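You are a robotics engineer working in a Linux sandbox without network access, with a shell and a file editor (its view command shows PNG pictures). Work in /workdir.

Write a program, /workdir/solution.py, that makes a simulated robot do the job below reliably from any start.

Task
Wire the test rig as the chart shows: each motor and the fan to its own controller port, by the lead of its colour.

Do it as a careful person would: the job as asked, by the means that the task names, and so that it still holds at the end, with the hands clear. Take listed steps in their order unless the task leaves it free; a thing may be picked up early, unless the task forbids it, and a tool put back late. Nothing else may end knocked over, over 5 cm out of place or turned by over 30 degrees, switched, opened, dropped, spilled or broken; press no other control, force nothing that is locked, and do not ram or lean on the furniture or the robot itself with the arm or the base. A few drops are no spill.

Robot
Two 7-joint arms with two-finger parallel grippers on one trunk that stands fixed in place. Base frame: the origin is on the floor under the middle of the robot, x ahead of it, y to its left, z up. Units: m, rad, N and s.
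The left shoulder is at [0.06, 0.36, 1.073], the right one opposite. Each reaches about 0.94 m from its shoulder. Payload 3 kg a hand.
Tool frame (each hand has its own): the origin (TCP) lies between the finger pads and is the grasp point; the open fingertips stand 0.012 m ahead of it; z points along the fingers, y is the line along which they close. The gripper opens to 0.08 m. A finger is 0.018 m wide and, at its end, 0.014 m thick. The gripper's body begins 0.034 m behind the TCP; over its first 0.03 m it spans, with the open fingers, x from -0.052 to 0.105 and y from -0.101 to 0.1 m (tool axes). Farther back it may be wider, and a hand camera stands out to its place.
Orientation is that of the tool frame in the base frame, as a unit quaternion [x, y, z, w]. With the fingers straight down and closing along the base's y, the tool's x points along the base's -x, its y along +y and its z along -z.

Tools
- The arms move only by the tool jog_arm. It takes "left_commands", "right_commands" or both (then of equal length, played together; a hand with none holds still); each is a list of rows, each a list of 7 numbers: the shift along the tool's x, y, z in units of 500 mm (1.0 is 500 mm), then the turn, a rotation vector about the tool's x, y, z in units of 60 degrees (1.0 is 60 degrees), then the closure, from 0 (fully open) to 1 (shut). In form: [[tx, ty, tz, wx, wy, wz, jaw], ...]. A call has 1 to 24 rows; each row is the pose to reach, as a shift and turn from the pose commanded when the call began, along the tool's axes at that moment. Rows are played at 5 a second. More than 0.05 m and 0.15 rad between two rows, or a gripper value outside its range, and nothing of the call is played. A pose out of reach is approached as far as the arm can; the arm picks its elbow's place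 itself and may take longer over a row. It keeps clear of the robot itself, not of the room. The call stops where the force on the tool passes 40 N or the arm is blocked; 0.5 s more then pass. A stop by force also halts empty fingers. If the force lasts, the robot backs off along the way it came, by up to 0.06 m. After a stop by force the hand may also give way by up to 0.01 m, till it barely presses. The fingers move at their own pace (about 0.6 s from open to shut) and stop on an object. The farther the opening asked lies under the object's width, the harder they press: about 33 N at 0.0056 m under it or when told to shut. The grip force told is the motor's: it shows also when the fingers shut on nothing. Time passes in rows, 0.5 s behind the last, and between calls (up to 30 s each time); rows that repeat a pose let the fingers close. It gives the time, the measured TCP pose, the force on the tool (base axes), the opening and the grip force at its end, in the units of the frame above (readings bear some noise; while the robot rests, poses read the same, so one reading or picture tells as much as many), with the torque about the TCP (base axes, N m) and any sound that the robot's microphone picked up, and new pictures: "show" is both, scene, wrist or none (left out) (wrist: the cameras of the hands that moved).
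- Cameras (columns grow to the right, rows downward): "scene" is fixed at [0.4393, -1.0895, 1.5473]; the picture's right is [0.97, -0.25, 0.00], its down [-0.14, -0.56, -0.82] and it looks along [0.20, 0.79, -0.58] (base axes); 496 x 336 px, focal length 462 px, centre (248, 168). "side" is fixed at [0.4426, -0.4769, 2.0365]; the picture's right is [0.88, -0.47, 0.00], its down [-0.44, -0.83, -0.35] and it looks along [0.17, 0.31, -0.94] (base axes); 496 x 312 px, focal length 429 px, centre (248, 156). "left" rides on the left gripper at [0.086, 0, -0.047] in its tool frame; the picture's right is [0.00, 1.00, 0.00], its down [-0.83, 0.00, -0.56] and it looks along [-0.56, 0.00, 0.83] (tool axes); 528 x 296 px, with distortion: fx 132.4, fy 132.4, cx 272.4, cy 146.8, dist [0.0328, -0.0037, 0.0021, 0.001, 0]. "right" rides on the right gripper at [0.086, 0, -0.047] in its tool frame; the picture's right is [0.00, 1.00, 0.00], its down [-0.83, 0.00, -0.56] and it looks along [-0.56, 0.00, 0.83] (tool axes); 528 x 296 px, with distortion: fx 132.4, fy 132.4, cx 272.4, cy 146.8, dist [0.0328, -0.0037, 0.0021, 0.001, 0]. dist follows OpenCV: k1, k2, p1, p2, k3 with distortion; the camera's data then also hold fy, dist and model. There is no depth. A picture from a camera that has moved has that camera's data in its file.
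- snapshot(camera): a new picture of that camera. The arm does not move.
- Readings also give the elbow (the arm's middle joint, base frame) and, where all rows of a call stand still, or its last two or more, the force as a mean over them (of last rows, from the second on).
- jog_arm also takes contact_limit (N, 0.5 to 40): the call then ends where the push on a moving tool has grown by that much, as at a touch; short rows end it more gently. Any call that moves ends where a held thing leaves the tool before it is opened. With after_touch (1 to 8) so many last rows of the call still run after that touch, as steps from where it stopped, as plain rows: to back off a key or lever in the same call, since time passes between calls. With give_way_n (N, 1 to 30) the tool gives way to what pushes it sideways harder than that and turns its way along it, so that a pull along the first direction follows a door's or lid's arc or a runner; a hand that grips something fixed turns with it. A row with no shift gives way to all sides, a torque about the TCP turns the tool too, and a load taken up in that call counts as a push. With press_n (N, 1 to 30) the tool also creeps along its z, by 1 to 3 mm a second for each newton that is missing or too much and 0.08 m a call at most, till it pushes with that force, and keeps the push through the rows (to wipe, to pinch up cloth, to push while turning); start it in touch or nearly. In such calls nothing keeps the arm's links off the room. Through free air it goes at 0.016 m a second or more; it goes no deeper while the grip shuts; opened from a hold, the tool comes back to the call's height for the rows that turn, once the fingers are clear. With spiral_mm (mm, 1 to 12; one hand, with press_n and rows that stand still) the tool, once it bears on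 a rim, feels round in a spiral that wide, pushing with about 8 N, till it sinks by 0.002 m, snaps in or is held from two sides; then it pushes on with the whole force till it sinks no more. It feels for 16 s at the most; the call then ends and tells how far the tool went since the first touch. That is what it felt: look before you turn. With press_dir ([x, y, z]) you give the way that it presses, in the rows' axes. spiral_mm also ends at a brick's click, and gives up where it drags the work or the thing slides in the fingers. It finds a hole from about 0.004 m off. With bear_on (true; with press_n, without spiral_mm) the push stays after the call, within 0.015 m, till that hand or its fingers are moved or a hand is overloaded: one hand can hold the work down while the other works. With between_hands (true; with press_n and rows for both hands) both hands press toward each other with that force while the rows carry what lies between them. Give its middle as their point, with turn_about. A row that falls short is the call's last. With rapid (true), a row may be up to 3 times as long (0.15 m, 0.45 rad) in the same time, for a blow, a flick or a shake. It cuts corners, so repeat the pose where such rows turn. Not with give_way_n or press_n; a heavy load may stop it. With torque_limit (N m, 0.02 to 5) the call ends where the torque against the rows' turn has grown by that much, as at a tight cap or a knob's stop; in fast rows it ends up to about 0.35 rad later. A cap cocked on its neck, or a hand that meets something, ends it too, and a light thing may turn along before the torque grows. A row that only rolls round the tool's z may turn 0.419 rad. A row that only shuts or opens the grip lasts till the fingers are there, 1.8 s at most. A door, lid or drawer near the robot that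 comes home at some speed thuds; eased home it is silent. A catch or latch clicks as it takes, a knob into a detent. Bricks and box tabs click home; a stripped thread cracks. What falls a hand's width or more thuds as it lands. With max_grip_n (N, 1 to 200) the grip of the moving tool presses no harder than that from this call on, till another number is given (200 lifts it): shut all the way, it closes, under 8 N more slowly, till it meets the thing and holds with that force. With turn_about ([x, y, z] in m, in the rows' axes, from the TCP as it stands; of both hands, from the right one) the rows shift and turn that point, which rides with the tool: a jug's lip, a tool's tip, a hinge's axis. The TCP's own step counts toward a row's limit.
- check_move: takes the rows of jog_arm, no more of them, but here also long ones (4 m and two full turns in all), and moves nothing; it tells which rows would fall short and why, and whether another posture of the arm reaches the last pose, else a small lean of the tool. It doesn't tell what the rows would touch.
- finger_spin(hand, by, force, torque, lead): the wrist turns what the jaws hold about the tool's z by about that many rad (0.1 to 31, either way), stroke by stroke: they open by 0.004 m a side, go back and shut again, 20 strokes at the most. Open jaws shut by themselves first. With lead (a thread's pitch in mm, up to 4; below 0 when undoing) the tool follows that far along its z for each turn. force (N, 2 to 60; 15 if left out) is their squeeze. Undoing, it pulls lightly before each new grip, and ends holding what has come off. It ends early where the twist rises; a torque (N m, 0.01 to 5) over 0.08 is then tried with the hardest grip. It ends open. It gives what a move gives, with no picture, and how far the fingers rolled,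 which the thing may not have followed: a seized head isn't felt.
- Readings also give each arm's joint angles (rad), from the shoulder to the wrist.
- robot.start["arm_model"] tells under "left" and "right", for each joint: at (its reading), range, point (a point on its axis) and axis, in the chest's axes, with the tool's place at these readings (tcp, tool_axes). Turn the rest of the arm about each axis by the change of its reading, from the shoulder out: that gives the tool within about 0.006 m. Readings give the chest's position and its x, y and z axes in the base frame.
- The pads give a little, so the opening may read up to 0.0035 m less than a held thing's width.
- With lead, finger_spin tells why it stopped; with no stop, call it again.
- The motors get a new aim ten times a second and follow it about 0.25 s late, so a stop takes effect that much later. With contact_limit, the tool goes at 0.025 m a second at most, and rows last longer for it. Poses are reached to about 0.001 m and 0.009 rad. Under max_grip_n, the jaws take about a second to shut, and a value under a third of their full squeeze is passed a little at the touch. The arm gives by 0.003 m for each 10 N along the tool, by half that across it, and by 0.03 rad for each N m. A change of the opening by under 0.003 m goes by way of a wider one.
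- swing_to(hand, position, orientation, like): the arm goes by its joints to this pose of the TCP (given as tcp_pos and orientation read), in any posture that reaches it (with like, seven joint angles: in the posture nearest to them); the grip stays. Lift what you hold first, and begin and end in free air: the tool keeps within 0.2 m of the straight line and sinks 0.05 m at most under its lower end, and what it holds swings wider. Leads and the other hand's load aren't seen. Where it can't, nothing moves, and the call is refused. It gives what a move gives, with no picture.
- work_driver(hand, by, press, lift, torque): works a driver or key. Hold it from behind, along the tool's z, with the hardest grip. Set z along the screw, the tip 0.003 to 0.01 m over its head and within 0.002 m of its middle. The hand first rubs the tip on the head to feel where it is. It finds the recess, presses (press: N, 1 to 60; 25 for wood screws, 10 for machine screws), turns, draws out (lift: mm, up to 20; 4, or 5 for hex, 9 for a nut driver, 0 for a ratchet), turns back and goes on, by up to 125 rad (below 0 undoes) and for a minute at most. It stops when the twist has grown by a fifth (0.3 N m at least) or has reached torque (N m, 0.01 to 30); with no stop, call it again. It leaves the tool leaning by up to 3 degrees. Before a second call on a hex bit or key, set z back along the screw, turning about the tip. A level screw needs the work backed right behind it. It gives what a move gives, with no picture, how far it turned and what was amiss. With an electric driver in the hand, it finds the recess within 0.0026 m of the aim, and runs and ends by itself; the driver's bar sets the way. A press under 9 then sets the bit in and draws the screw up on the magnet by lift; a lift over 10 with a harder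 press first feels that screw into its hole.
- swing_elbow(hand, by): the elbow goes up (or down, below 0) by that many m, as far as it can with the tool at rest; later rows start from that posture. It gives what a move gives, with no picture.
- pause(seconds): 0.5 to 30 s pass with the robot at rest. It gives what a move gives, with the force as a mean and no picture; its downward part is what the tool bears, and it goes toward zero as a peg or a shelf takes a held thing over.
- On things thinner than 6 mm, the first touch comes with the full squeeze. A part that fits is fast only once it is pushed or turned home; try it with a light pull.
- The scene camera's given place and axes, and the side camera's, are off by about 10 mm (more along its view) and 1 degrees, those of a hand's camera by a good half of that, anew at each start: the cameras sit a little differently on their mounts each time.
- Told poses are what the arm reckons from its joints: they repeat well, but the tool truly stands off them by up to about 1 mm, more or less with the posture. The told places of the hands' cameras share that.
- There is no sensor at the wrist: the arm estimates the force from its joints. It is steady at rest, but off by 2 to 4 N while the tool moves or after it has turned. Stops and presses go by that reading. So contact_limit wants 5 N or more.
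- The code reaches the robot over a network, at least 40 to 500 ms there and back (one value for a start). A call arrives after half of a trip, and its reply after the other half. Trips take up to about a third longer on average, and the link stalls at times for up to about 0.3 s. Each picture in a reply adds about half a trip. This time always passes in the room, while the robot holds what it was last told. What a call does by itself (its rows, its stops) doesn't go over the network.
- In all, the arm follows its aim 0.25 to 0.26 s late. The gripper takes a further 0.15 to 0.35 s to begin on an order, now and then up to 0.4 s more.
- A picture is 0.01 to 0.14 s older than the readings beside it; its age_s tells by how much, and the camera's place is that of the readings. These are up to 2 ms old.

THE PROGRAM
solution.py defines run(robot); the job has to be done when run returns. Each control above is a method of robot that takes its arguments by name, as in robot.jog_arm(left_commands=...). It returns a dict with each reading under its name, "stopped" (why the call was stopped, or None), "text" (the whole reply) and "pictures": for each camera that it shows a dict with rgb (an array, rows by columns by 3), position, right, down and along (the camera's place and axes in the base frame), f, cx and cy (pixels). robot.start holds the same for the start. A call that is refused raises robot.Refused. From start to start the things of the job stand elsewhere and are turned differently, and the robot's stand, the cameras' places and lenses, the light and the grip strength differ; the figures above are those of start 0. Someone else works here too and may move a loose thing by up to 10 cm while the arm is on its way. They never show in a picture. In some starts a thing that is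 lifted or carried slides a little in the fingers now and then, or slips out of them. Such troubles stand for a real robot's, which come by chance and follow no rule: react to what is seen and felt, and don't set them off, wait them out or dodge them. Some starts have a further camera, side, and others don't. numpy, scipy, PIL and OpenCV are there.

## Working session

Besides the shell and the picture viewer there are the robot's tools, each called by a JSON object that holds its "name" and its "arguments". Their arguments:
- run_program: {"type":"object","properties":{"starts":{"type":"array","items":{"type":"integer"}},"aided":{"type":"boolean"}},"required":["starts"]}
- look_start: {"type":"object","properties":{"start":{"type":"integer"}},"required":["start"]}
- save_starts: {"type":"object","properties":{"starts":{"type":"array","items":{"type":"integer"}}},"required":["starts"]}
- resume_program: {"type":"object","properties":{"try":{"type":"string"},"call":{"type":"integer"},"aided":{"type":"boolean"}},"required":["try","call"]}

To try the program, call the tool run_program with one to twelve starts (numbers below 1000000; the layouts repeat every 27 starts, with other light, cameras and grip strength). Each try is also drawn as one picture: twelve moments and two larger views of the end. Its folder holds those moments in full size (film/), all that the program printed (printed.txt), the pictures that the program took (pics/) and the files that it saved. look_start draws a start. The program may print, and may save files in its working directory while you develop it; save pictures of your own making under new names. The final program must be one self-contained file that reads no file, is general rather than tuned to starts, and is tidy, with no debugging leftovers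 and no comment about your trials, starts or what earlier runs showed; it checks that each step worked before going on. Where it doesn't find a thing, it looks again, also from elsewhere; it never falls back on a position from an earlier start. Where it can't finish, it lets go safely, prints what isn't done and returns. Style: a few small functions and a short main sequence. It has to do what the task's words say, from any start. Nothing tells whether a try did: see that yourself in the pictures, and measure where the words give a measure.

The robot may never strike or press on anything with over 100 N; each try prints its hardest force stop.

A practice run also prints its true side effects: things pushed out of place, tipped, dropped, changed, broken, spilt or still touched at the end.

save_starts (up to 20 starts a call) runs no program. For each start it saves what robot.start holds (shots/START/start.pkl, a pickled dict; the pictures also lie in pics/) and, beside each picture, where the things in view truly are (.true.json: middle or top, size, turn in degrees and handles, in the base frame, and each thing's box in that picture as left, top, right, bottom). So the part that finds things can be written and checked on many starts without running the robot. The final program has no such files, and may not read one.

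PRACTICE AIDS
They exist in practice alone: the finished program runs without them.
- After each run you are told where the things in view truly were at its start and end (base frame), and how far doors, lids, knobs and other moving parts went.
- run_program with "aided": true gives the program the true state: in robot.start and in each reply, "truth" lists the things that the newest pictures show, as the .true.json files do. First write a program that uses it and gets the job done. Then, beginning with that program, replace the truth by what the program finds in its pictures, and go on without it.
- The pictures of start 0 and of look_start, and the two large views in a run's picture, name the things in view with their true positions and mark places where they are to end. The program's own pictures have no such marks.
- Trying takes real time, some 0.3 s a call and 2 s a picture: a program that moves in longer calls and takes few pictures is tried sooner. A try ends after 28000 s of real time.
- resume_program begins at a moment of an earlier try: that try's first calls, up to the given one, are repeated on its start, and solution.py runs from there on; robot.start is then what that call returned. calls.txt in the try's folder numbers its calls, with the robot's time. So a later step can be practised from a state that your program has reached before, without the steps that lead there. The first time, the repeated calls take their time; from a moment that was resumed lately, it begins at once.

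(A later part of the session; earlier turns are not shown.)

```bash
cd /workdir && python sm.py 013_start70 | cut -c1-200 | head -200
```

```text
== 013_start70
[151] L blue 1: ASIDE @0.676 0.065 -18° c1.07 e0.00 k0.07 yaw-18 STAGE 0.714 0.121 -3 w15.2
[175] R yellow 7: @0.742 -0.030 -17° w15.2 held(1.4 1.8 -0°) top0.40 hcov0.19 NOT IN
[226] R blue 3: @0.652 -0.031 -36° c0.56 e0.15 k0.41 yaw-36 entry[-20. 15.]  w15.2 held(3.6 1.3 -0°) push 4s(-1.9 0.3 0.6) OK
[305] R yellow 7: @0.726 -0.060 47° c0.81 e0.52 k0.29 yaw24 entry[-8. 18.]  w15.2 held(4.9 1.6 0°) top0.43 hcov0.11 NOT IN
[332] R yellow 4: @0.746 -0.046 21° c1.85 e0.15 k0.00 yaw21 cord-30 STAGE 0.713 -0.052 4 w2.6
[355] R yellow 4: @0.714 -0.051 8° c0.75 e0.00 k0.00 yaw8  w15.2 held(1.1 0.6 0°) top0.40 hcov0.12 NOT IN
[380] R yellow 4: @0.684 -0.056 8° w15.2 held(1.5 1.6 0°) top0.43 hcov0.12 NOT IN
[405] R yellow 7: @0.719 -0.184 -25° z0.7470 up-7.9 w15.2 held(0.5 1.9 -0°) top0.43 hcov0.25 NOT IN
[430] R yellow 7: @0.698 -0.216 -14° z0.7466 up-5.9 c0.74 e0.12 k0.62 yaw-14 entry[ 5. 19.]  w15.2 held(1.2 0.8 -1°) top0.43 hcov0.23 NOT IN
[456] R yellow 4: @0.702 -0.036 22° w15.2 held(0.8 1.6 -0°) top0.33 hcov0.17 NOT IN
[481] R yellow 4: @0.669 -0.033 13° w15.2 held(2.1 2.5 -0°) top0.33 hcov0.18 NOT IN
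[506] R yellow 7: @0.687 -0.189 -14° c0.17 e0.00 k0.17 yaw-14  w15.2 held(1.7 1.5 4°) top0.40 hcov0.37 NOT IN
[531] R yellow 7: @0.713 -0.186 2° z0.7470 up-8.0 w15.2 held(1.5 0.3 -2°) top0.43 hcov0.16 NOT IN
[556] R yellow 4: @0.679 -0.073 24° w15.2 held(1.7 1.1 0°) top0.37 hcov0.14 NOT IN
[581] R yellow 4: @0.701 -0.082 -2° c0.77 e0.15 k0.62 yaw-2 entry[-25. 1.]  w15.2 held(1.7 1.7 -1°) top0.47 hcov0.14 NOT IN
[607] R yellow 7: @0.667 -0.220 -29° z0.7533 up4.1 c2.11 e0.41 k0.00 yaw-31 cord-39 entry[-18. -30.] STAGE 0.713 -0.235 -5 w2.6
[631] R yellow 7: @0.715 -0.229 -10° z0.7468 up-6.9 c1.63 e0.12 k1.51 yaw-10 entry[ 4. 20.]  w15.2 held(0.1 0.7 -1°) top0.37 hcov0.24 NOT IN
[658] R yellow 4: @0.708 -0.066 29° c0.23 e0.00 k0.23 yaw29  w15.2 held(0.9 0.9 -0°) top0.40 hcov0.18 NOT IN
[683] R yellow 4: @0.682 -0.111 5° z0.7493 up5.0 c0.14 e0.00 k0.14 yaw5  w15.2 held(1.4 2.0 -0°) top0.33 hcov0.16 NOT IN
[708] R yellow 7: @0.685 -0.241 -27° c1.40 e0.21 k1.19 yaw-27 entry[16. 31.]  w15.2 held(-0.2 0.7 -0°) top0.43 hcov0.19 NOT IN
[734] R yellow 7: @0.641 -0.218 -18° c0.77 e0.21 k0.56 yaw-18 entry[-11. -33.]  w15.2 held(1.9 1.4 -0°) top0.43 hcov0.25 NOT IN
[760] R yellow 4: @0.708 -0.120 2° c2.58 e0.32 k0.56 yaw-10 cord-64 STAGE 0.653 -0.106 0 w2.0
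[783] R yellow 4: @0.653 -0.101 7° c0.12 e0.00 k0.12 yaw7  w15.2 held(0.1 1.8 0°) top0.43 hcov0.15 NOT IN
[808] R yellow 7: @0.647 -0.234 -47° cov0.03 c1.97 e0.27 k0.00 yaw-36 cord-30 entry[-12. -16.] STAGE 0.623 -0.190 -9 w2.6
[832] R yellow 7: @0.624 -0.191 -10° c0.12 e0.12 k0.00 yaw-10 entry[ -4. -20.]  w15.2 held(1.4 1.2 -0°) top0.47 hcov0.21 NOT IN
[858] R yellow 4: @0.647 -0.067 3° w15.2 held(1.4 1.5 -0°) top0.43 hcov0.16 NOT IN
[883] R yellow 4: @0.713 -0.010 -3° w15.2 held(1.0 1.9 -0°) top0.33 hcov0.16 NOT IN
[908] R yellow 7: @0.639 -0.166 -43° c1.97 e0.27 k0.00 yaw-38 cord-30 entry[-12. -16.] STAGE 0.638 -0.138 -8 w2.6
[933] R yellow 7: @0.638 -0.139 -12° c0.19 e0.15 k0.04 yaw-11 entry[-24. 5.]  w15.2 held(1.0 1.5 -0°) top0.57 hcov0.18 NOT IN
[959] R yellow 4: @0.681 -0.021 8° w15.2 held(1.2 1.7 -0°) top0.33 hcov0.14 NOT IN
[984] R yellow 4: @0.653 -0.010 3° c0.75 e0.00 k0.00 yaw3  w15.2 held(1.9 1.2 0°) top0.33 hcov0.12 NOT IN
[1009] R yellow 7: @0.668 -0.126 -1° z0.7484 up3.5 c0.40 e0.12 k0.28 yaw-1 entry[ 0. 20.]  w15.2 held(1.3 2.0 -4°) hcov0.08 push 4s(0.7 0.5 -0.8) OK
[1037] R yellow 4: @0.691 -0.017 46° w15.2 held(0.1 1.2 0°) top0.47 hcov0.17 NOT IN
[1062] R yellow 4: @0.646 -0.032 49° w15.2 held(0.7 1.7 -0°) top0.50 hcov0.14 NOT IN
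[1088] R yellow 4: @0.672 -0.033 40° w15.2 held(1.5 1.2 -0°) top0.37 hcov0.12 NOT IN
[1114] R yellow 4: @0.673 -0.078 26° w15.2 held(0.9 1.5 0°) top0.47 hcov0.12 NOT IN
[1139] R yellow 4: @0.701 -0.080 10° c1.85 e0.15 k0.00 yaw14 cord-30 STAGE 0.713 -0.005 1 w2.6
[1162] R yellow 4: @0.710 0.000 37° c0.16 e0.12 k0.04 yaw37 entry[ 12. -16.]  w15.2 held(1.4 2.3 0°) top0.40 hcov0.18 NOT IN
[1189] R yellow 4: @0.673 0.011 50° c0.12 e0.12 k0.00 yaw50 entry[ 15. -13.]  w15.2 held(2.6 1.8 -1°) top0.37 hcov0.18 NOT IN
[1216] R yellow 4: @0.643 0.012 53° w15.2 held(1.1 1.8 -0°) top0.37 hcov0.19 NOT IN
[1242] R yellow 4: @0.642 -0.034 40° w15.2 held(1.0 0.8 1°) top0.33 hcov0.20 NOT IN
[1268] R yellow 4: @0.642 -0.064 31° w15.2 held(1.3 2.1 -2°) top0.53 hcov0.11 NOT IN
[1294] R yellow 4: @0.628 -0.106 31° w15.2 held(1.5 1.3 -0°) top0.37 hcov0.12 NOT IN
[1320] R yellow 4: @0.714 -0.050 7° w15.2 held(1.8 1.3 -0°) top0.33 hcov0.20 NOT IN
[1345] R yellow 4: @0.671 -0.035 26° w15.2 held(1.4 0.7 1°) top0.33 hcov0.16 NOT IN
[1370] R yellow 4: @0.671 -0.079 11° w15.2 held(1.4 0.8 -0°) top0.30 hcov0.18 NOT IN
[1396] R yellow 4: @0.699 -0.080 2° c0.93 e0.15 k0.78 yaw2 entry[-25. -1.]  w15.2 held(1.4 1.1 1°) top0.43 hcov0.09 push 8s(0.4 0.5 0.8) OK
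[1479] R green 5: check w15.2 tug 0.781
[1490] R orange 6: check GAVE UP ['red', 'blue', 'yellow', 'green', 'orange'] too many tries have failed wall 3575.090422153473 cpu 148.033392318
```

```bash
cd /workdir && cat src/00_head.py src/10_view.py src/20_rig.py src/30_plug.py
```

```text
"""Wire the test rig: each lead goes from the device to the controller port of its colour."""
from collections import Counter, defaultdict
from contextlib import contextmanager
from dataclasses import dataclass, field, replace
from functools import cache
from itertools import islice, product

import cv2
import numpy as np
from scipy.optimize import least_squares
from scipy.spatial.transform import Rotation

# Hue ranges (degrees) of the leads and of the labels over their sockets.
HUES = {"red": (340, 9), "blue": (216, 250), "yellow": (37, 66),
        "green": (105, 170), "orange": (10, 36)}

BENCH_Z = 0.74                      # nominal height of the bench top; the survey refines it
SOCKET_RISE = 0.030                 # middle of a socket over the bench
LABEL_RISE = 0.022                  # middle of a label over its socket
SOCKET_SIZE = (0.013, 0.007)
LABEL_SIZE = (0.026, 0.014)
PLUG_WIDTH, PLUG_HEIGHT = 0.016, 0.013
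PLUG_NOSE = 0.0205                  # from the middle of a plug to the end of its metal tip
CORD_LENGTH = 0.30
LEAD_LENGTH = CORD_LENGTH + 4 * PLUG_NOSE
LIFT = np.array([0.0, 0.0, 0.045])  # a plug is carried this far over the bench
TILT = np.radians(25)               # lean of the hand over a plug that it holds
PIXEL_NOISE = 0.08
POSE_NOISE = np.array([0.0002] * 3 + [0.0006] * 3)
UP = np.array([0.0, 0.0, 1.0])


class Trouble(Exception):
    """A step did not work."""


# ---------------------------------------------------------------- geometry

class Pose:
    """A rigid placement: position p and rotation matrix R."""

    def __init__(self, p=(0, 0, 0), R=None):
        self.p = np.array(p, float)
        self.R = np.eye(3) if R is None else np.array(R, float)

    def __matmul__(self, other):
        return Pose(self.place(other.p), self.R @ other.R)

    def place(self, points):
        return np.asarray(points, float) @ self.R.T + self.p

    def local(self, points):
        return (np.asarray(points, float) - self.p) @ self.R

    def inverse(self):
        return Pose(-self.p @ self.R, self.R.T)

    def shifted(self, by):
        return Pose(self.p + by, self.R)

    def nudged(self, step):
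        """The pose after a shift (first three) and a turn (last three) in its own axes."""
        return self @ Pose(step[:3], turn(step[3:6]))

    def step_to(self, other):
        return np.r_[self.local(other.p), Rotation.from_matrix(self.R.T @ other.R).as_rotvec()]

    @property
    def yaw(self):
        return np.arctan2(self.R[1, 0], self.R[0, 0])


def turn(vector):
    return cv2.Rodrigues(np.array(vector, float))[0]


# ---------------------------------------------------------------- pictures

def to_hsv(rgb):
    return cv2.cvtColor(cv2.GaussianBlur(np.float32(rgb), (0, 0), 0.6), cv2.COLOR_RGB2HSV)


def colour_masks(hsv, vivid):
    """Where the picture has each lead's colour; blue must be more vivid than the blue bench around it."""
    hue, saturation, value = cv2.split(hsv)
    hue -= (abs(hue - 45) < 20) * np.interp(value, [0.9, 1], [0, 7])        # glare turns orange yellowish
    bench = (abs(hue - 210) < 20) & (saturation > 0.12) & (value > 0.2)
    bench &= saturation < np.median(np.r_[saturation[bench], 0.35]) + 0.1
    share, total = (cv2.blur(np.float32(image), (61, 61)) for image in (bench, bench * saturation))
    floors = {"blue": (total + 0.0035) / (share + 0.01) + 0.15}
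    return {colour: np.uint8(((hue - low) % 360 < (high - low) % 360) & (value > 0.12)
                             & (saturation > floors.get(colour, vivid)))
            for colour, (low, high) in HUES.items()}


class View:
    """A picture with its camera; mount corrects the camera's told place."""

    def __init__(self, picture, mount=np.zeros(6)):
        self.rgb = picture["rgb"].astype(np.float32) / 255
        axes = np.array([picture["right"], picture["down"], picture["along"]]).T
        self.told = Pose(picture["position"], Rotation.from_matrix(axes).as_matrix())
        self.camera = self.told.nudged(mount)
        self.focal = np.array([picture["f"], picture.get("fy", picture["f"])])
        self.centre = np.array([picture["cx"], picture["cy"]]) - 0.5
        self.dist = np.array(picture.get("dist", np.zeros(5)), float)
        self.hsv = to_hsv(self.rgb)
        self.masks = colour_masks(self.hsv, 0.35)

    def project(self, points, camera=None):
        q = (camera or self.camera).local(points)
        depth = np.maximum(q[..., 2], 1e-3)
        x, y = q[..., 0] / depth, q[..., 1] / depth
        k1, k2, p1, p2, k3 = self.dist
        r = np.minimum(x * x + y * y, 6)
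        gain = 1 + r * (k1 + r * (k2 + r * k3))
        bent = [x * gain + 2 * p1 * x * y + p2 * (r + 2 * x * x),
                y * gain + 2 * p2 * x * y + p1 * (r + 2 * y * y)]
        return np.stack(bent, -1) * self.focal + self.centre

    def rays(self, pixels):
        scaled = (np.reshape(pixels, (-1, 1, 2)) - self.centre) / self.focal
        flat = cv2.undistortPoints(scaled, np.eye(3), self.dist).reshape(-1, 2)
        return np.c_[flat, np.ones(len(flat))] @ self.camera.R.T

    def at_height(self, pixels, z):
        rays = self.rays(pixels)
        return self.camera.p + rays * ((z - self.camera.p[2]) / np.minimum(rays[:, 2:], -1e-3))

    def sees(self, points):
        """Which points lie in the picture, above the part that the fingers take up."""
        pixels = self.project(points)
        limit = [self.rgb.shape[1] - 3, self.centre[1] + 0.33 * self.focal[1]]
        return np.all((pixels > 2) & (pixels < limit), axis=-1)

    def sample(self, image, points):
        """The image's values at a grid of points in the room."""
        pixels = self.project(points).astype(np.float32)
        return cv2.remap(image, pixels[..., 0], pixels[..., 1], cv2.INTER_LINEAR)

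    def others(self, colour):
        """Where the picture has leads of the other colours, with their blurred edges."""
        mask = np.max([self.masks[other] for other in HUES if other != colour], axis=0)
        return cv2.dilate(cv2.medianBlur(mask, 3), None)

    def lead(self, colour):
        """Where the picture has this lead, also where another one crosses in front of it."""
        others = self.others(colour)
        own = self.masks[colour] & (1 - others)
        bridged = cv2.morphologyEx(own, cv2.MORPH_CLOSE, cv2.getStructuringElement(cv2.MORPH_ELLIPSE, (21, 21)))
        return np.float32(own | bridged & cv2.dilate(others, None))

    def shows(self, colours, points):
        """Whether the picture has one of the colours at each point."""
        return np.any([self.sample(self.masks[colour], points[None])[0] for colour in colours], axis=0)


# ---------------------------------------------------------------- the rig

class Rig:
    """The row of sockets, numbered from the left, as one arm has measured it."""

    def __init__(self, frame, sockets):
        sockets = sorted(sockets, key=lambda socket: -socket[1])
        self.frame = frame
        self.colours = [colour for colour, _ in sockets]
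        self.along = np.array([along for _, along in sockets])
        self.seats = [frame @ Pose([-0.0125, along, 0]) for along in self.along]
        self.rest_z = frame.p[2] - SOCKET_RISE + PLUG_HEIGHT / 2

    def pair(self, colour):
        return {number for number, label in enumerate(self.colours) if label == colour}

    def joined(self, other):
        """This rig with the sockets added that only the other arm has seen."""
        theirs = zip(other.colours, self.frame.local([seat.p for seat in other.seats])[:, 1])
        added = [(colour, along) for colour, along in theirs if abs(self.along - along).min() > 0.02]
        return Rig(self.frame, list(zip(self.colours, self.along)) + added)

    def hits(self, points, filled, margin=0.0):
        """Which points lie in the rig, in the plugs that fill its sockets, or behind it at the chart."""
        depth, along, rise = np.moveaxis(self.frame.local(points) + [margin, 0, -margin], -1, 0)
        abreast = (along < self.along[0] + 0.025 + margin) & (along > self.along[-1] - 0.025 - margin)
        hit = abreast & (depth > 0) & (rise < np.where(depth < 0.025, 0.046, 0.062)) | (depth > 0.09)
        for number in filled:
            half_width = np.where(depth > -0.026, 0.009, 0.004) + margin
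            hit |= (abs(along - self.along[number]) < half_width) & (depth > -0.05) & (abs(rise) < 0.008)
        return hit


def label_masks(view):
    """Colour masks for the labels, which are paler than the leads."""
    white = np.median(np.r_[view.rgb[(view.hsv[..., 1] < 0.17) & (view.hsv[..., 2] > 0.5)], [[1, 1, 1]]], 0)
    return colour_masks(to_hsv(view.rgb * white.mean() / white), 0.24)


def label_sightings(view):
    """Colour and rough place of each label-sized patch of colour on a light grey ground."""
    grey = (view.hsv[..., 1] < 0.28) & (view.hsv[..., 2] > 0.2)
    masks = label_masks(view)
    for colour, mask in masks.items():
        solid = cv2.morphologyEx(mask, cv2.MORPH_CLOSE, np.ones((3, 9), np.uint8))
        for outline in cv2.findContours(solid, cv2.RETR_EXTERNAL, cv2.CHAIN_APPROX_NONE)[0]:
            rim = view.at_height(outline, BENCH_Z + SOCKET_RISE + LABEL_RISE)
            if len(outline) < 20 or not 0.018 < np.ptp(rim[:, 1]) < 0.06:
                continue
            patch = cv2.drawContours(np.zeros_like(solid), [outline], 0, 1, -1)
            ring = cv2.dilate(patch, None, iterations=3) > cv2.dilate(patch, None, iterations=1)
            strongest = max(masks, key=lambda name: (masks[name] * patch * view.hsv[..., 1] ** 2).sum())
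            if grey[ring].mean() > 0.7 and strongest == colour:
                yield colour, rim.mean(0)


def rough_rig(views):
    """The frame of the row of sockets (x into them) and each one's colour and place along it."""
    seen = [sighting for view in views for sighting in label_sightings(view)]
    if len(seen) < 4:
        raise Trouble("the rig's labels are not in view")
    colours, points = np.array([c for c, _ in seen]), np.array([p for _, p in seen])
    frames = [Pose(p - LABEL_RISE * UP, turn(yaw * UP))
              for p in points for yaw in np.arange(-0.4, 0.41, 0.02)]
    frame = max(frames, key=lambda f: np.exp(-(f.local(points)[:, 0] / 0.006) ** 2).sum())
    depth, along = frame.local(points).T[:2]
    sockets, left = [], abs(depth) < 0.012
    while left.any():
        alike = left & left[:, None] & (colours == colours[:, None]) & (abs(along - along[:, None]) < 0.02)
        group = max(alike, key=np.sum)
        sockets.append((str(colours[group][0]), np.median(along[group])))
        left &= abs(along - sockets[-1][1]) > np.where(colours == sockets[-1][0], 0.06, 0.02)
    return Rig(frame, sockets)


def find_rectangle(view, image, frame, middle, size, reach):
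    """Pixel of the middle of a bright rectangle on the rig's face, sought within reach of middle."""
    step, border = 0.0005, 0.003
    half = np.array(size) / 2
    across, rise = (np.arange(-n, n + 1) * step for n in np.rint((half + border + reach) / step))
    y, z = np.meshgrid(across, rise)
    grid = frame.place(middle + np.stack([0 * y, y, z], -1))
    cut = round(reach / step)
    inner = np.s_[cut:-cut, cut:-cut]
    if not view.sees(grid[inner]).all():
        return None
    shape = np.clip((half[0] - abs(y)) / 0.002 + 0.5, 0, 1) * np.clip((half[1] - abs(z)) / 0.002 + 0.5, 0, 1)
    lettering = np.ones(np.int32(1.2 * half[::-1] / step) | 1)
    solid = cv2.morphologyEx(view.sample(image, grid), cv2.MORPH_CLOSE, lettering)
    match = cv2.matchTemplate(solid, shape[inner].astype(np.float32), cv2.TM_CCOEFF_NORMED)
    row, column = np.unravel_index(match.argmax(), match.shape)
    if match.max() < 0.55 or not (0 < row < 2 * cut and 0 < column < 2 * cut):
        return None
    weight = np.maximum(match - (match.max() - 0.08), 0)
    rows, columns = np.indices(match.shape) - cut
    offset = step * np.array([0, (weight * columns).sum(), (weight * rows).sum()]) / weight.sum()
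    return view.project(frame.place(middle + offset))


def rig_marks(view, rig, reach):
    """Rows of (socket number, height over the socket, pixel) for the labels and openings seen."""
    masks, marks = label_masks(view), []
    for number, (colour, along) in enumerate(zip(rig.colours, rig.along)):
        sight = rig.frame.local(view.camera.p) - [0, along, LABEL_RISE]
        if -sight[0] < 0.2 * np.linalg.norm(sight):
            continue
        tint = np.ptp(view.rgb, axis=2) * cv2.dilate(masks[colour], None, iterations=2)
        wanted = [(LABEL_RISE, tint, LABEL_SIZE)]
        if reach < 0.006:
            wanted.append((0, -view.rgb.mean(2), SOCKET_SIZE))
        for rise, image, size in wanted:
            pixel = find_rectangle(view, image, rig.frame, np.array([0, along, rise]), size, reach)
            if pixel is not None:
                marks.append([number, rise, *pixel])
    return np.reshape(marks, (-1, 4))


def damped(error):
    """Errors in units of their spread, flattened so that outliers count for little."""
    return error / (1 + (error / 2) ** 2) ** 0.35


def adjust(views, marks, rig, mount):
    """Fit the camera's mount, the rig's frame and the sockets' places to the marks of all views."""
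    shared = 9 + len(rig.along)

    def unpack(x):
        return x[:6], rig.frame.nudged([x[6], 0, x[7], 0, 0, x[8]]), x[9:shared]

    def misfit(x):
        mount, frame, along = unpack(x)
        parts = [np.r_[mount / [0.005, 0.005, 0.012, 0.012, 0.012, 0.012], (along - rig.along) / 0.05,
                       (frame.p[2] - BENCH_Z - SOCKET_RISE) / 0.001]]
        for view, seen, jitter in zip(views, marks, x[shared:].reshape(-1, 6)):
            points = frame.place(np.c_[0 * seen[:, 0], along[seen[:, 0].astype(int)], seen[:, 1]])
            error = view.project(points, view.told.nudged(mount + jitter)) - seen[:, 2:]
            parts.append(np.r_[jitter / POSE_NOISE, damped(error.ravel() / 0.15)])
        return parts

    guess = np.r_[mount, 0, 0, 0, rig.along, np.zeros(6 * len(views))]
    row_view = np.concatenate([[k - 1] * len(part) for k, part in enumerate(misfit(guess))])
    column_view = (np.arange(len(guess)) - shared) // 6
    result = least_squares(lambda x: np.concatenate(misfit(x)), guess, x_scale=0.001, max_nfev=20,
                           jac_sparsity=(column_view < 0) | (column_view == row_view[:, None]),
                           tr_options={"atol": 1e-10, "btol": 1e-10, "maxiter": 400})
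    DBG['res'] = np.mean(abs(result.fun))  # DBG
    mount, frame, along = unpack(result.x)
    return mount, frame, list(zip(rig.colours, along))


def calibrate(views):
    """The camera's true mount, and the rig with the sockets that this camera has seen well."""
    mount, rig = np.zeros(6), rough_rig(views[1:])
    for reach in (0.02, 0.01, 0.004, 0.003):
        marks = [rig_marks(view, rig, reach) for view in views]
        mount, frame, sockets = adjust(views, marks, rig, mount)
        rig = Rig(frame, sockets)
        for view in views:
            view.camera = view.told.nudged(mount)
    sightings = np.bincount(np.concatenate(marks)[:, 0].astype(int), minlength=len(sockets))
    DBG['sight'] = sightings  # DBG
    sure = [socket for socket, count in zip(sockets, sightings) if count >= 4]
    if len(sure) < 3:
        raise Trouble("the sockets could not be measured")
    return mount, Rig(frame, sure)


# ---------------------------------------------------------------- plugs

def block(back, front, back_section, front_section):
    """The six faces (corners anticlockwise from outside) of a block that runs along x."""
    corners = np.array([[x, y * width / 2, z * height / 2]
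                        for x, (width, height) in ((back, back_section), (front, front_section))
                        for y in (-1, 1) for z in (-1, 1)])
    return corners[[[0, 1, 3, 2], [4, 6, 7, 5], [0, 4, 5, 1], [2, 3, 7, 6], [0, 2, 6, 4], [1, 5, 7, 3]]]


def lattice(xs, ys, zs):
    return np.stack(np.meshgrid(xs, ys, zs, indexing="ij"), -1).reshape(-1, 3)


# A plug's frame: the middle of its coloured body, x towards the metal tip, y across its width.
BODY = block(-0.0125, 0.0125, (PLUG_WIDTH, PLUG_HEIGHT), (PLUG_WIDTH, PLUG_HEIGHT))
TIP = block(0.0125, PLUG_NOSE, (0.012, 0.0055), (0.012, 0.0055))
BOOT = block(-PLUG_NOSE, -0.0125, (0.005, 0.003), (0.008, 0.005))
FACES = np.concatenate([BODY, TIP, BOOT])


class Patch:
    """The part of a view around a plug, to be compared with drawings of that plug."""

    def __init__(self, view, hidden, plug, blur):
        self.view, self.blur = view, blur
        outline = view.project(plug.place(FACES)).reshape(-1, 2)
        low, high = (outline.min(0) - 8).astype(int), (outline.max(0) + 9).astype(int)
        grid = np.dstack(np.meshgrid(*map(np.arange, low, high))).astype(np.float32)
        self.shape, self.pixels = grid.shape[:2], grid.reshape(-1, 2).T
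        rgb = cv2.remap(view.rgb, grid, None, cv2.INTER_NEAREST)
        self.visible = cv2.remap(np.float32(1 - hidden), grid, None, cv2.INTER_NEAREST)[..., None]
        rgb = (rgb - 0.5 * rgb.mean(2, keepdims=True)) * self.visible
        cover = self.cover(plug)
        self.core = cover[:, :12].sum(1) > 0.02
        outside = (cover.sum(1) < 0.02).reshape(*self.shape, 1) * self.visible
        spread = sum(weight * cv2.GaussianBlur(np.dstack([rgb * outside, outside]), (0, 0), sigma)
                     for weight, sigma in ((1, 1.2), (1e-3, 5)))
        self.ground = (spread[..., :3] / (spread[..., 3:] + 1e-9)).reshape(-1, 3)[self.core]
        self.share = cv2.GaussianBlur(self.visible, (0, 0), blur).reshape(-1, 1)[self.core]
        self.seen = cv2.GaussianBlur(rgb, (0, 0), blur).reshape(-1, 3)[self.core]

    def cover(self, plug):
        """How much of each pixel each face of the plug covers."""
        corners = self.view.project(plug.place(FACES))
        edges = np.roll(corners, -1, 1) - corners
        facing = edges[:, 0, 0] * edges[:, 1, 1] < edges[:, 0, 1] * edges[:, 1, 0]
        inward = edges[facing][..., ::-1] * [1, -1] / np.linalg.norm(edges[facing], axis=2, keepdims=True)
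        inside = np.clip(inward @ self.pixels - (inward * corners[facing]).sum(2, keepdims=True), -0.5, 0.5)
        cover = np.zeros((len(FACES), self.pixels.shape[1]), np.float32)
        cover[facing] = np.maximum(inside[:, :2] + inside[:, 2:], 0).prod(1)
        body, tip, boot = cover[:6], cover[6:12], cover[12:]
        for part, in_front in ((tip, facing[1]), (boot, facing[0])):
            near, far = (part, body) if in_front else (body, part)
            far *= np.clip((1 - near.sum(0)) / (far.sum(0) + 1e-6), 0, 1)
        image = cv2.GaussianBlur(cover.T.reshape(*self.shape, -1), (0, 0), 0.55) * self.visible
        return cv2.GaussianBlur(image, (0, 0), self.blur).reshape(-1, len(FACES))

    def misfit(self, plug):
        """The picture less a drawing of the plug in the colours that suit it best."""
        cover = self.cover(plug)[self.core].astype(float)
        rest = self.seen - (self.share - cover.sum(1, keepdims=True)) * self.ground
        alike = np.kron(np.eye(3), np.eye(6) - 0.99 / 6)
        colours = np.linalg.solve(cover.T @ cover + 0.3 * alike, cover.T @ rest)
        return rest - cover @ colours


def fit_plug(views, colour, guess, spread):
    """The plug's pose that best explains the views, held near the expected one, and its misfit."""
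    plug, hidden = guess, [view.others(colour) for view in views]
    for blur in (1.6, 1.6, 1.2, 1.2, 0.8, 0.8, 0.6, 0.6, 0.6):
        rows, errors = [np.diag(1 / spread)], [guess.step_to(plug) / spread]
        misfits = []
        for view, mask in zip(views, hidden):
            patch = Patch(view, mask, plug, blur)
            misfit = patch.misfit(plug)
            size = np.linalg.norm(misfit, axis=1, keepdims=True)
            weight = 1 / (PIXEL_NOISE * np.sqrt(1 + (size / 0.05) ** 2))
            probes = np.diag([0.0003] * 3 + [0.02] * 3)
            slope = np.array([((patch.misfit(plug.nudged(probe)) - misfit) * weight).ravel() / probe.sum()
                              for probe in probes]).T
            rows.append(slope)
            errors.append((misfit * weight).ravel())
            misfits.append(np.sqrt((size ** 2).sum() / (((patch.seen - patch.share * patch.ground) ** 2).sum() + 1e-6)))
        step = -np.linalg.lstsq(np.concatenate(rows), np.concatenate(errors), rcond=None)[0]
        plug = plug.nudged(1.3 * step / max(1, abs(step / ([0.004] * 3 + [0.15] * 3)).max()))
    return plug, max(misfits)


def plug_candidates(view, colour, height):
    """Places at this height where the picture shows a patch of the colour thicker than a cord."""
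    cell = 0.0015
    xs, ys = np.arange(0.42, 0.9, cell), view.camera.p[1] + np.arange(-0.5, 0.5, cell)
    grid = lattice(xs, ys, [height]).reshape(len(xs), len(ys), 3)
    bulk = cv2.GaussianBlur(view.sample(view.lead(colour), grid), (0, 0), 5)
    peaks = (bulk == cv2.dilate(bulk, np.ones((13, 13)))) & (bulk > 0.45) & (bulk < 0.995)
    return [place for place in grid[peaks] if view.sees(place + [[-0.016, 0, 0], [0.016, 0, 0.003]]).all()]


def rough_plug(view, colour, place):
    """The flat-lying pose near a place that has colour on the body, a bright tip and a dark boot."""
    tint = cv2.GaussianBlur(view.lead(colour), (0, 0), 0.6)
    hidden = view.others(colour)
    bright, light = np.where(hidden, 0.45, view.rgb.min(2)), np.where(hidden, 0.35, view.rgb.max(2))
    probes = [(tint, 1.0, lattice([-0.0105, -0.005, 0, 0.005, 0.0105], [-0.006, 0, 0.006], [0, 0.005])),
              (tint, -1.0, lattice([-0.01, -0.005, 0, 0.005, 0.01], [-0.012, 0.012], [0.002])),
              (bright, 1.5, lattice([0.0165, 0.019], [-0.004, 0, 0.004], [0.003])),
              (light, -0.7, lattice([-0.016, -0.019], [-0.001, 0.001], [0.002]))]
    shifts = place + lattice(*[np.arange(-0.0045, 0.005, 0.0015)] * 2, [0])
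    turns = np.array([turn(yaw * UP) for yaw in np.arange(0, 2 * np.pi, 0.13)])
    score = 0
    for image, weight, points in probes:
        grid = (points @ turns.transpose(0, 2, 1))[:, None] + shifts[None, :, None]
        score = score + weight * view.sample(image, grid.reshape(-1, len(points), 3)).mean(1)
    best_turn, best_shift = divmod(score.argmax(), len(shifts))
    return Pose(shifts[best_shift], turns[best_turn]), score.max()
```

```bash
cd /workdir && cat src/40_arm.py src/50_survey.py src/60_find.py
```

```text
# ---------------------------------------------------------------- the arms

def hand_pose(p, yaw=0.0, tilt=TILT, roll=0.0):
    """Fingers down and camera in front, leant back by tilt so that the fingers point ahead."""
    return Pose(p, turn(yaw * UP) @ turn([roll, 0, 0]) @ turn([0, -tilt, 0]) @ np.diag([1.0, -1, -1]))


def way_points(start, goal, step=0.04, angle=0.13):
    change = start.step_to(goal)
    count = int(max(np.linalg.norm(change[:3]) / step, np.linalg.norm(change[3:]) / angle)) + 1
    return [start.nudged(change * (k + 1) / count) for k in range(count)]


class Linkage:
    """An arm's kinematics, to tell beforehand whether it can follow a path."""

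    def __init__(self, model, chest):
        self.zero = np.array(model["at"])
        self.low, self.high = np.array(model["range"]).T + [[0.04], [-0.04]]
        self.points = chest.place(model["point"])
        self.axes = np.array(model["axis"]) @ chest.R.T
        self.tool = chest @ Pose(model["tcp"], np.array(model["tool_axes"]).T)

    def forward(self, joints):
        link, points, axes = Pose(), [], []
        for point, axis, angle in zip(self.points, self.axes, joints - self.zero):
            points.append(link.place(point))
            axes.append(link.R @ axis)
            R = turn(axis * angle)
            link = link @ Pose(point - R @ point, R)
        tool = link @ self.tool
        return tool, np.c_[np.cross(axes, tool.p - np.array(points)), axes].T

    def advance(self, joints, pose, easing):
        """The least change of the joints towards a pose; a joint at its limit stays there."""
        tool, jacobian = self.forward(joints)
        error = (tool.step_to(pose).reshape(2, 3) @ tool.R.T).ravel()
        wish, free = -easing * joints[4] * np.eye(7)[4], np.ones(7, bool)
        while True:
            movable = jacobian * free
            change = wish + movable.T @ np.linalg.solve(movable @ movable.T + 2e-5 * np.eye(6),
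                                                        error - jacobian @ wish)
            allowed = np.clip(change, self.low - joints, self.high - joints)
            barred = abs(allowed - change) > 1e-9
            if not barred.any():
                return joints + change, error
            wish, free = np.where(barred, allowed, wish), free & ~barred

    def follow(self, joints, *goals, easing=0.0):
        """Joint angles after straight moves through the goals, or None if the arm falls short.

        With easing the elbow also swings so as to untwist the forearm."""
        joints = np.array(joints)
        for goal in goals:
            for pose in way_points(self.forward(joints)[0], goal) + [goal] * (10 if easing else 3):
                joints, error = self.advance(joints, pose, easing)
            if abs(error[:3]).max() > 0.001 or abs(error[3:]).max() > 0.01 or abs(joints[4]) > 1.45:
                return None
        return joints


class Arm:
    """One arm with its gripper, its camera and what that camera knows of the rig."""

    def __init__(self, robot, name):
        start = robot.start
        self.robot, self.name = robot, name
        self.side = 1 if name == "left" else -1
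        chest = Pose(start["chest position"], np.array(start["chest axes"]).T)
        self.linkage = Linkage(start["arm_model"][name], chest)
        self.mount, self.rig, self.posture = np.zeros(6), None, None
        self.read(start)
        self.opening = self.width

    def read(self, reply):
        self.reply = reply
        self.pose = Pose(reply[self.name + "_tcp_pos"],
                         Rotation.from_quat(reply[self.name + "_orientation"]).as_matrix())
        self.joints = np.array(reply[self.name + "_joint angles"])
        self.force = np.array(reply[self.name + "_ft_force"])  # DBG
        self.width = reply[self.name + "_gripper_width"]
        self.heard = "".join(line for line in reply["text"].splitlines() if line.startswith("heard"))

    def play(self, poses, **options):
        """Run the tool through the poses; False if the robot stopped it on the way."""
        closure = float(np.clip(1 - self.opening / 0.08, 0, 1))
        units = [0.5] * 3 + [np.pi / 3] * 3
        rows = [[*(self.pose.step_to(pose) / units).tolist(), closure] for pose in poses]
        self.read(self.robot.jog_arm(**{self.name + "_commands": rows}, **options))
        return not self.reply["stopped"]

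    def move(self, *goals, step=0.04, dwell=0, **options):
        poses = []
        for start, goal in zip((self.pose,) + goals, goals):
            poses += way_points(start, goal, step)
        poses += poses[-1:] * dwell
        return all(self.play(poses[k:k + 24], **options) for k in range(0, len(poses), 24))

    def shift(self, by, **options):
        return self.move(self.pose.shifted(by), **options)

    def grip(self, opening):
        self.opening = opening
        self.play([self.pose] * 4)

    def swing(self, pose, like):
        """Go to a pose in a posture like the given one, or else straight there."""
        like = self.joints if like is None else like
        try:
            self.read(self.robot.swing_to(hand=self.name, position=pose.p.tolist(), like=like.tolist(),
                                          orientation=Rotation.from_matrix(pose.R).as_quat().tolist()))
        except self.robot.Refused:
            note('   REFUSED')
            self.move(pose)

    def look(self):
        return View(self.robot.snapshot(camera=self.name)["pictures"][self.name], self.mount)


# ---------------------------------------------------------------- survey

# Distance from the rig, share of the way from its end to its middle, height over the sockets, yaw, tilt.
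SURVEY_STOPS = [(0.125, -0.1, 0.035, -0.3, 0.6), (0.115, 0.05, 0.02, 0, 0.55), (0.11, 0.33, 0.02, 0, 0.5),
                (0.115, 0.67, 0.02, 0, 0.6), (0.12, 1.0, 0.02, 0, 0.7), (0.10, 0.7, 0.03, 0.7, 0.5),
                (0.085, 0.3, 0.07, 0.4, 0.25)]


def park_pose(arm):
    return hand_pose([0.58, 0.50 * arm.side, 1.02], 0.2 * arm.side, 0.2)


def watch_pose(arm, x=0.63, y=0.17, tilt=0.35):
    return hand_pose([x, y * arm.side, 0.89], tilt=tilt)


def turn_camera_forward(arm):
    half_turn = [arm.pose.nudged([0, 0, 0, 0, 0, arm.side * np.pi * k / 9]) for k in range(1, 10)]
    arm.play(half_turn)
    arm.swing(park_pose(arm), arm.linkage.follow(arm.joints, park_pose(arm), easing=0.3))
    arm.posture = arm.linkage.follow(arm.joints, watch_pose(arm), easing=0.3)


def sweep(arm, views, retreat):
    """Find the rig from above, then take pictures of this arm's half of it from close by."""
    try:
        for y in (0.08, 0.26):
            arm.move(watch_pose(arm, 0.62 - 3 * retreat, y, 0.5), dwell=1)
            views.append(arm.look())
        rig = rough_rig(views[1:])
        end = rig.along[0 if arm.side > 0 else -1]
        middle = rig.frame.local([rig.frame.p[0], -0.04 * arm.side, 0])[1]
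        for back, share, rise, yaw, tilt in SURVEY_STOPS:
            place = [-back - retreat, end + share * (middle - end), rise]
            arm.move(rig.frame @ hand_pose(place, yaw * arm.side, tilt), dwell=1)
            views.append(arm.look())
    finally:
        arm.move(arm.pose.shifted(0.08 * UP), park_pose(arm))


def survey(robot, arms):
    """Let each arm measure the sockets and its own camera, until two sockets of each colour are known."""
    views = {arm: [View(robot.start["pictures"][arm.name])] for arm in arms}
    for arm in arms:
        turn_camera_forward(arm)
    for retreat in (0, 0.015, -0.01):
        try:
            for arm in arms:
                sweep(arm, views[arm], retreat)
                arm.mount, arm.rig = calibrate(views[arm])
                note(arm.name, 'mount', arm.mount * 1000, 'rig', arm.rig.frame.p, arm.rig.frame.yaw, DBG['sight'], arm.rig.along + arm.rig.frame.p[1])
        except Trouble:
            continue
        left, right = (arm.rig for arm in arms)
        arms[0].rig, arms[1].rig = left.joined(right), right.joined(left)
        if arms[0].rig.colours == arms[1].rig.colours and sorted(arms[0].rig.colours) == sorted(2 * list(HUES)):
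            return
    raise Trouble("not all the sockets were found")


# ---------------------------------------------------------------- finding the leads

FLAT = np.array([0.01, 0.01, 0.0003, 0.01, 0.01, 0.5])      # leeway of a plug that lies on the bench
PROPPED = np.array([0.01, 0.01, 0.005, 0.15, 0.3, 0.5])     # and of one that may rest on a cord


def loose_plugs(view, rig, filled, colour):
    """Score, distance and pose of each plug of the colour that the view shows on the bench."""
    for place in plug_candidates(view, colour, rig.rest_z):
        if not rig.hits(np.linspace(place, view.camera.p, 80), filled & rig.pair(colour)).any():
            pose, score = rough_plug(view, colour, place)
            yield score, np.linalg.norm(place - view.camera.p), pose


def best_plugs(sightings, count, least_score):
    poses = []
    for score, _, pose in sorted(sightings, key=lambda sighting: sighting[1] - sighting[0]):
        if score > least_score and all(np.linalg.norm(pose.p - other.p) > 0.02 for other in poses):
            poses.append(pose)
    return poses[:count]


def filled_sockets(views, rig):
    """The sockets that show a plug of their colour."""
    top = lattice([-0.004, 0, 0.004], [-0.004, 0, 0.004], [0.005])
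    return {number for number, (colour, seat) in enumerate(zip(rig.colours, rig.seats)) for view in views
            if abs(view.camera.p[1] - seat.p[1]) < 0.3 and view.shows([colour], seat.place(top)).mean() > 0.7}


def crossing(lines):
    """The point nearest to some lines, each given by two points."""
    rays = [(end - start) / np.linalg.norm(end - start) for start, end in lines]
    across = [1.0001 * np.eye(3) - np.outer(ray, ray) for ray in rays]
    return np.linalg.solve(sum(across), sum(a @ end for a, (_, end) in zip(across, lines)))


def measure_plug(views, rig, filled, colour, expected):
    """The exact pose of the plug that close views show near the expected place."""
    sightings, lines = [], []
    for view in views:
        near = [(score, 20 * np.linalg.norm(pose.p - expected), pose)
                for score, _, pose in loose_plugs(view, rig, filled, colour)
                if np.linalg.norm(pose.p - expected) < 0.045]
        sightings += near
        lines += [(view.camera.p, pose.p) for pose in best_plugs(near, 1, 1.0)]
    if not lines:
        raise Trouble(f"the {colour} plug is no longer there")
    flat, = best_plugs(sightings, 1, 1.0)
    raised = Pose(crossing(lines), flat.R)
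    plug, misfit = fit_plug(views, colour, raised if 0.003 < raised.p[2] - rig.rest_z < 0.05 else flat, PROPPED)
    note('   free fit', show(plug), misfit, raised.p, plug.R[2, 1])
    pitch = -np.arcsin(plug.R[2, 0])
    if abs(pitch) < 0.1 and plug.p[2] < rig.rest_z + 0.0025:
        (plug, misfit), pitch = fit_plug(views, colour, flat, FLAT), 0
    height = max(plug.p[2], rig.rest_z + 0.0125 * abs(pitch))
    plug = Pose([*plug.p[:2], height], turn(plug.yaw * UP) @ turn([0, pitch, 0]))
    note('   fit', show(plug), misfit, 'cover', covering(views[-1], colour, plug), 'err', err(colour, plug))
    if misfit > 0.7 and len(lines) == len(views):
        return raised
    if misfit > 0.7 or any(np.linalg.norm(seat.p - plug.p) < 0.008 for seat in rig.seats):
        raise Trouble(f"what was seen is no loose {colour} plug")
    return plug


def close_views(arm, plug):
    """Three views of a plug and the cord behind it, the last one from straight above."""
    views = []
    for back, aside in ((0.10, 0.055), (0.10, -0.05), (0.058, 0)):
        arm.move(hand_pose(plug.place([-0.012, 0, 0]) + [-back, aside * arm.side, 0.062]), dwell=1)
        views.append(arm.look())
    return views


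def covering(view, colour, plug):
    """The share of the plug's top that other leads cover."""
    top = lattice(np.arange(-0.012, 0.02, 0.001), np.arange(-0.006, 0.0061, 0.001), [0.008])
    return view.shows(set(HUES) - {colour}, plug.place(top)).mean()


def trace_lead(views, rig, colour, plug, length):
    """A point for each millimetre from a plug's nose back along its cord, as far as that is seen."""
    images = [cv2.GaussianBlur(np.maximum(view.lead(colour), view.masks[colour]), (0, 0), 1.2) for view in views]
    _, sideways, upward = lattice([0], np.linspace(-0.24, 0.24, 7), [-0.1, 0, 0.1]).T[..., None]
    paths, scores = plug.place(lattice(np.linspace(0.02, -0.02, 9), [0], [0]))[None], np.zeros((1, 1))
    while 0.005 * paths.shape[1] < length:
        ahead = (paths[:, -1:] - paths[:, -2:-1]) / 0.005
        ways = ahead + sideways * np.cross(UP, ahead) + upward * UP
        points = paths[:, -1:] + 0.005 * ways / np.linalg.norm(ways, axis=2, keepdims=True)
        points[..., 2] = np.maximum(points[..., 2], rig.rest_z - 0.0045)
        weights = [view.sees(points) / np.sum((points - view.camera.p) ** 2, axis=2) for view in views]
        gains = sum(w * view.sample(image, points) for w, view, image in zip(weights, views, images))
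        totals = (scores[:, -1:] + gains / (sum(weights) + 1e-6) - 0.12
                  - (2 * sideways ** 2 + 3 * upward ** 2).T - 4 * (points[..., 2] - rig.rest_z))
        kept, way = np.divmod(np.argsort(-totals.ravel())[:400], len(sideways))
        paths = np.concatenate([paths[kept], points[kept, way, None]], 1)
        scores = np.c_[scores[kept], totals[kept, way]]
    path = paths[0, :12 + scores[0].argmax()]
    return np.linspace(path[:-1], path[1:], 5, endpoint=False, axis=1).reshape(-1, 3)


def nearest_pair(first, second):
    """The least distance between two rows of points, and where in each row it is."""
    gaps = np.linalg.norm(first[:, None] - second, axis=2)
    return gaps.min(), np.unravel_index(gaps.argmin(), gaps.shape)


def lies_on(views, upper, lower):
    """Whether two traced leads cross, with more of the first one's colour showing there."""
    place = upper[nearest_pair(upper, lower)[1][0]]
    view = min(views, key=lambda view: np.linalg.norm(view.camera.p - place) - view.sees(place))
    gap, indices = nearest_pair(view.project(upper), view.project(lower))
    bench = np.median(cv2.getRectSubPix(view.rgb, (25, 25), view.project(place)), axis=(0, 1))
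    seen, looks = [], []
    for trace, k in zip((upper, lower), indices):
        rgb = view.sample(view.rgb, trace[None])[0] - bench
        seen.append(rgb[k])
        looks.append(1 - bench if k < 8 else np.median(rgb[8:33], axis=0) if k < 33
                     else -0.6 * bench if k < 44 else np.median(rgb[k - 14:k + 22], axis=0))
    shares = np.linalg.lstsq(np.r_[np.transpose(looks), [[0.03, -0.03]]], np.r_[np.mean(seen, 0), 0], rcond=None)[0]
    DBG['x'] = gap, indices, shares  # DBG
    return gap < 1 and shares[0] > shares[1]


def passes_under(views, colour, trace):
    """The lengths along a traced lead at which the views agree that another one hides it, and that one's colour."""
    in_view = np.array([view.sees(trace) for view in views])
    covered = np.array([view.sample(view.others(colour) & (1 - view.masks[colour]), trace[None])[0] for view in views])
    covered = cv2.morphologyEx(covered & in_view, cv2.MORPH_OPEN, np.ones((1, 3)))
    agreed = covered.any(0) & (cv2.dilate(covered, np.ones((1, 41))) | ~in_view).all(0)
    shares = {name: sum(view.sample(cv2.blur(np.float32(view.masks[name]), (11, 11)), trace[None])[0] for view in views)
              for name in HUES if name != colour}
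    return {0.001 * k: max(shares, key=lambda name: shares[name][k]) for k in np.flatnonzero(agreed)}


def other_leads(views, rig, colour, around):
    """Points on the other leads around a place, one for each square of 2 mm that they cover."""
    span, heights = np.arange(-0.12, 0.12, 0.002), rig.rest_z + np.arange(-0.016, 0.06, 0.003)
    columns = lattice(around[0] + span, around[1] + span, heights).reshape(-1, len(heights), 3)
    seen = np.array([[view.sample(view.masks[name], columns) for view in views] for name in HUES])
    taken = np.all(seen.any(0) | [~view.sees(columns) for view in views], axis=0)
    solid = (seen[[name != colour for name in HUES]].sum(1) >= 2) & taken
    points = np.einsum("lch,chk->lck", solid, columns)[solid.any(2)]
    points /= solid.sum(2, keepdims=True)[solid.any(2)]
    return points[points[:, 2] > rig.rest_z - 0.01]
```

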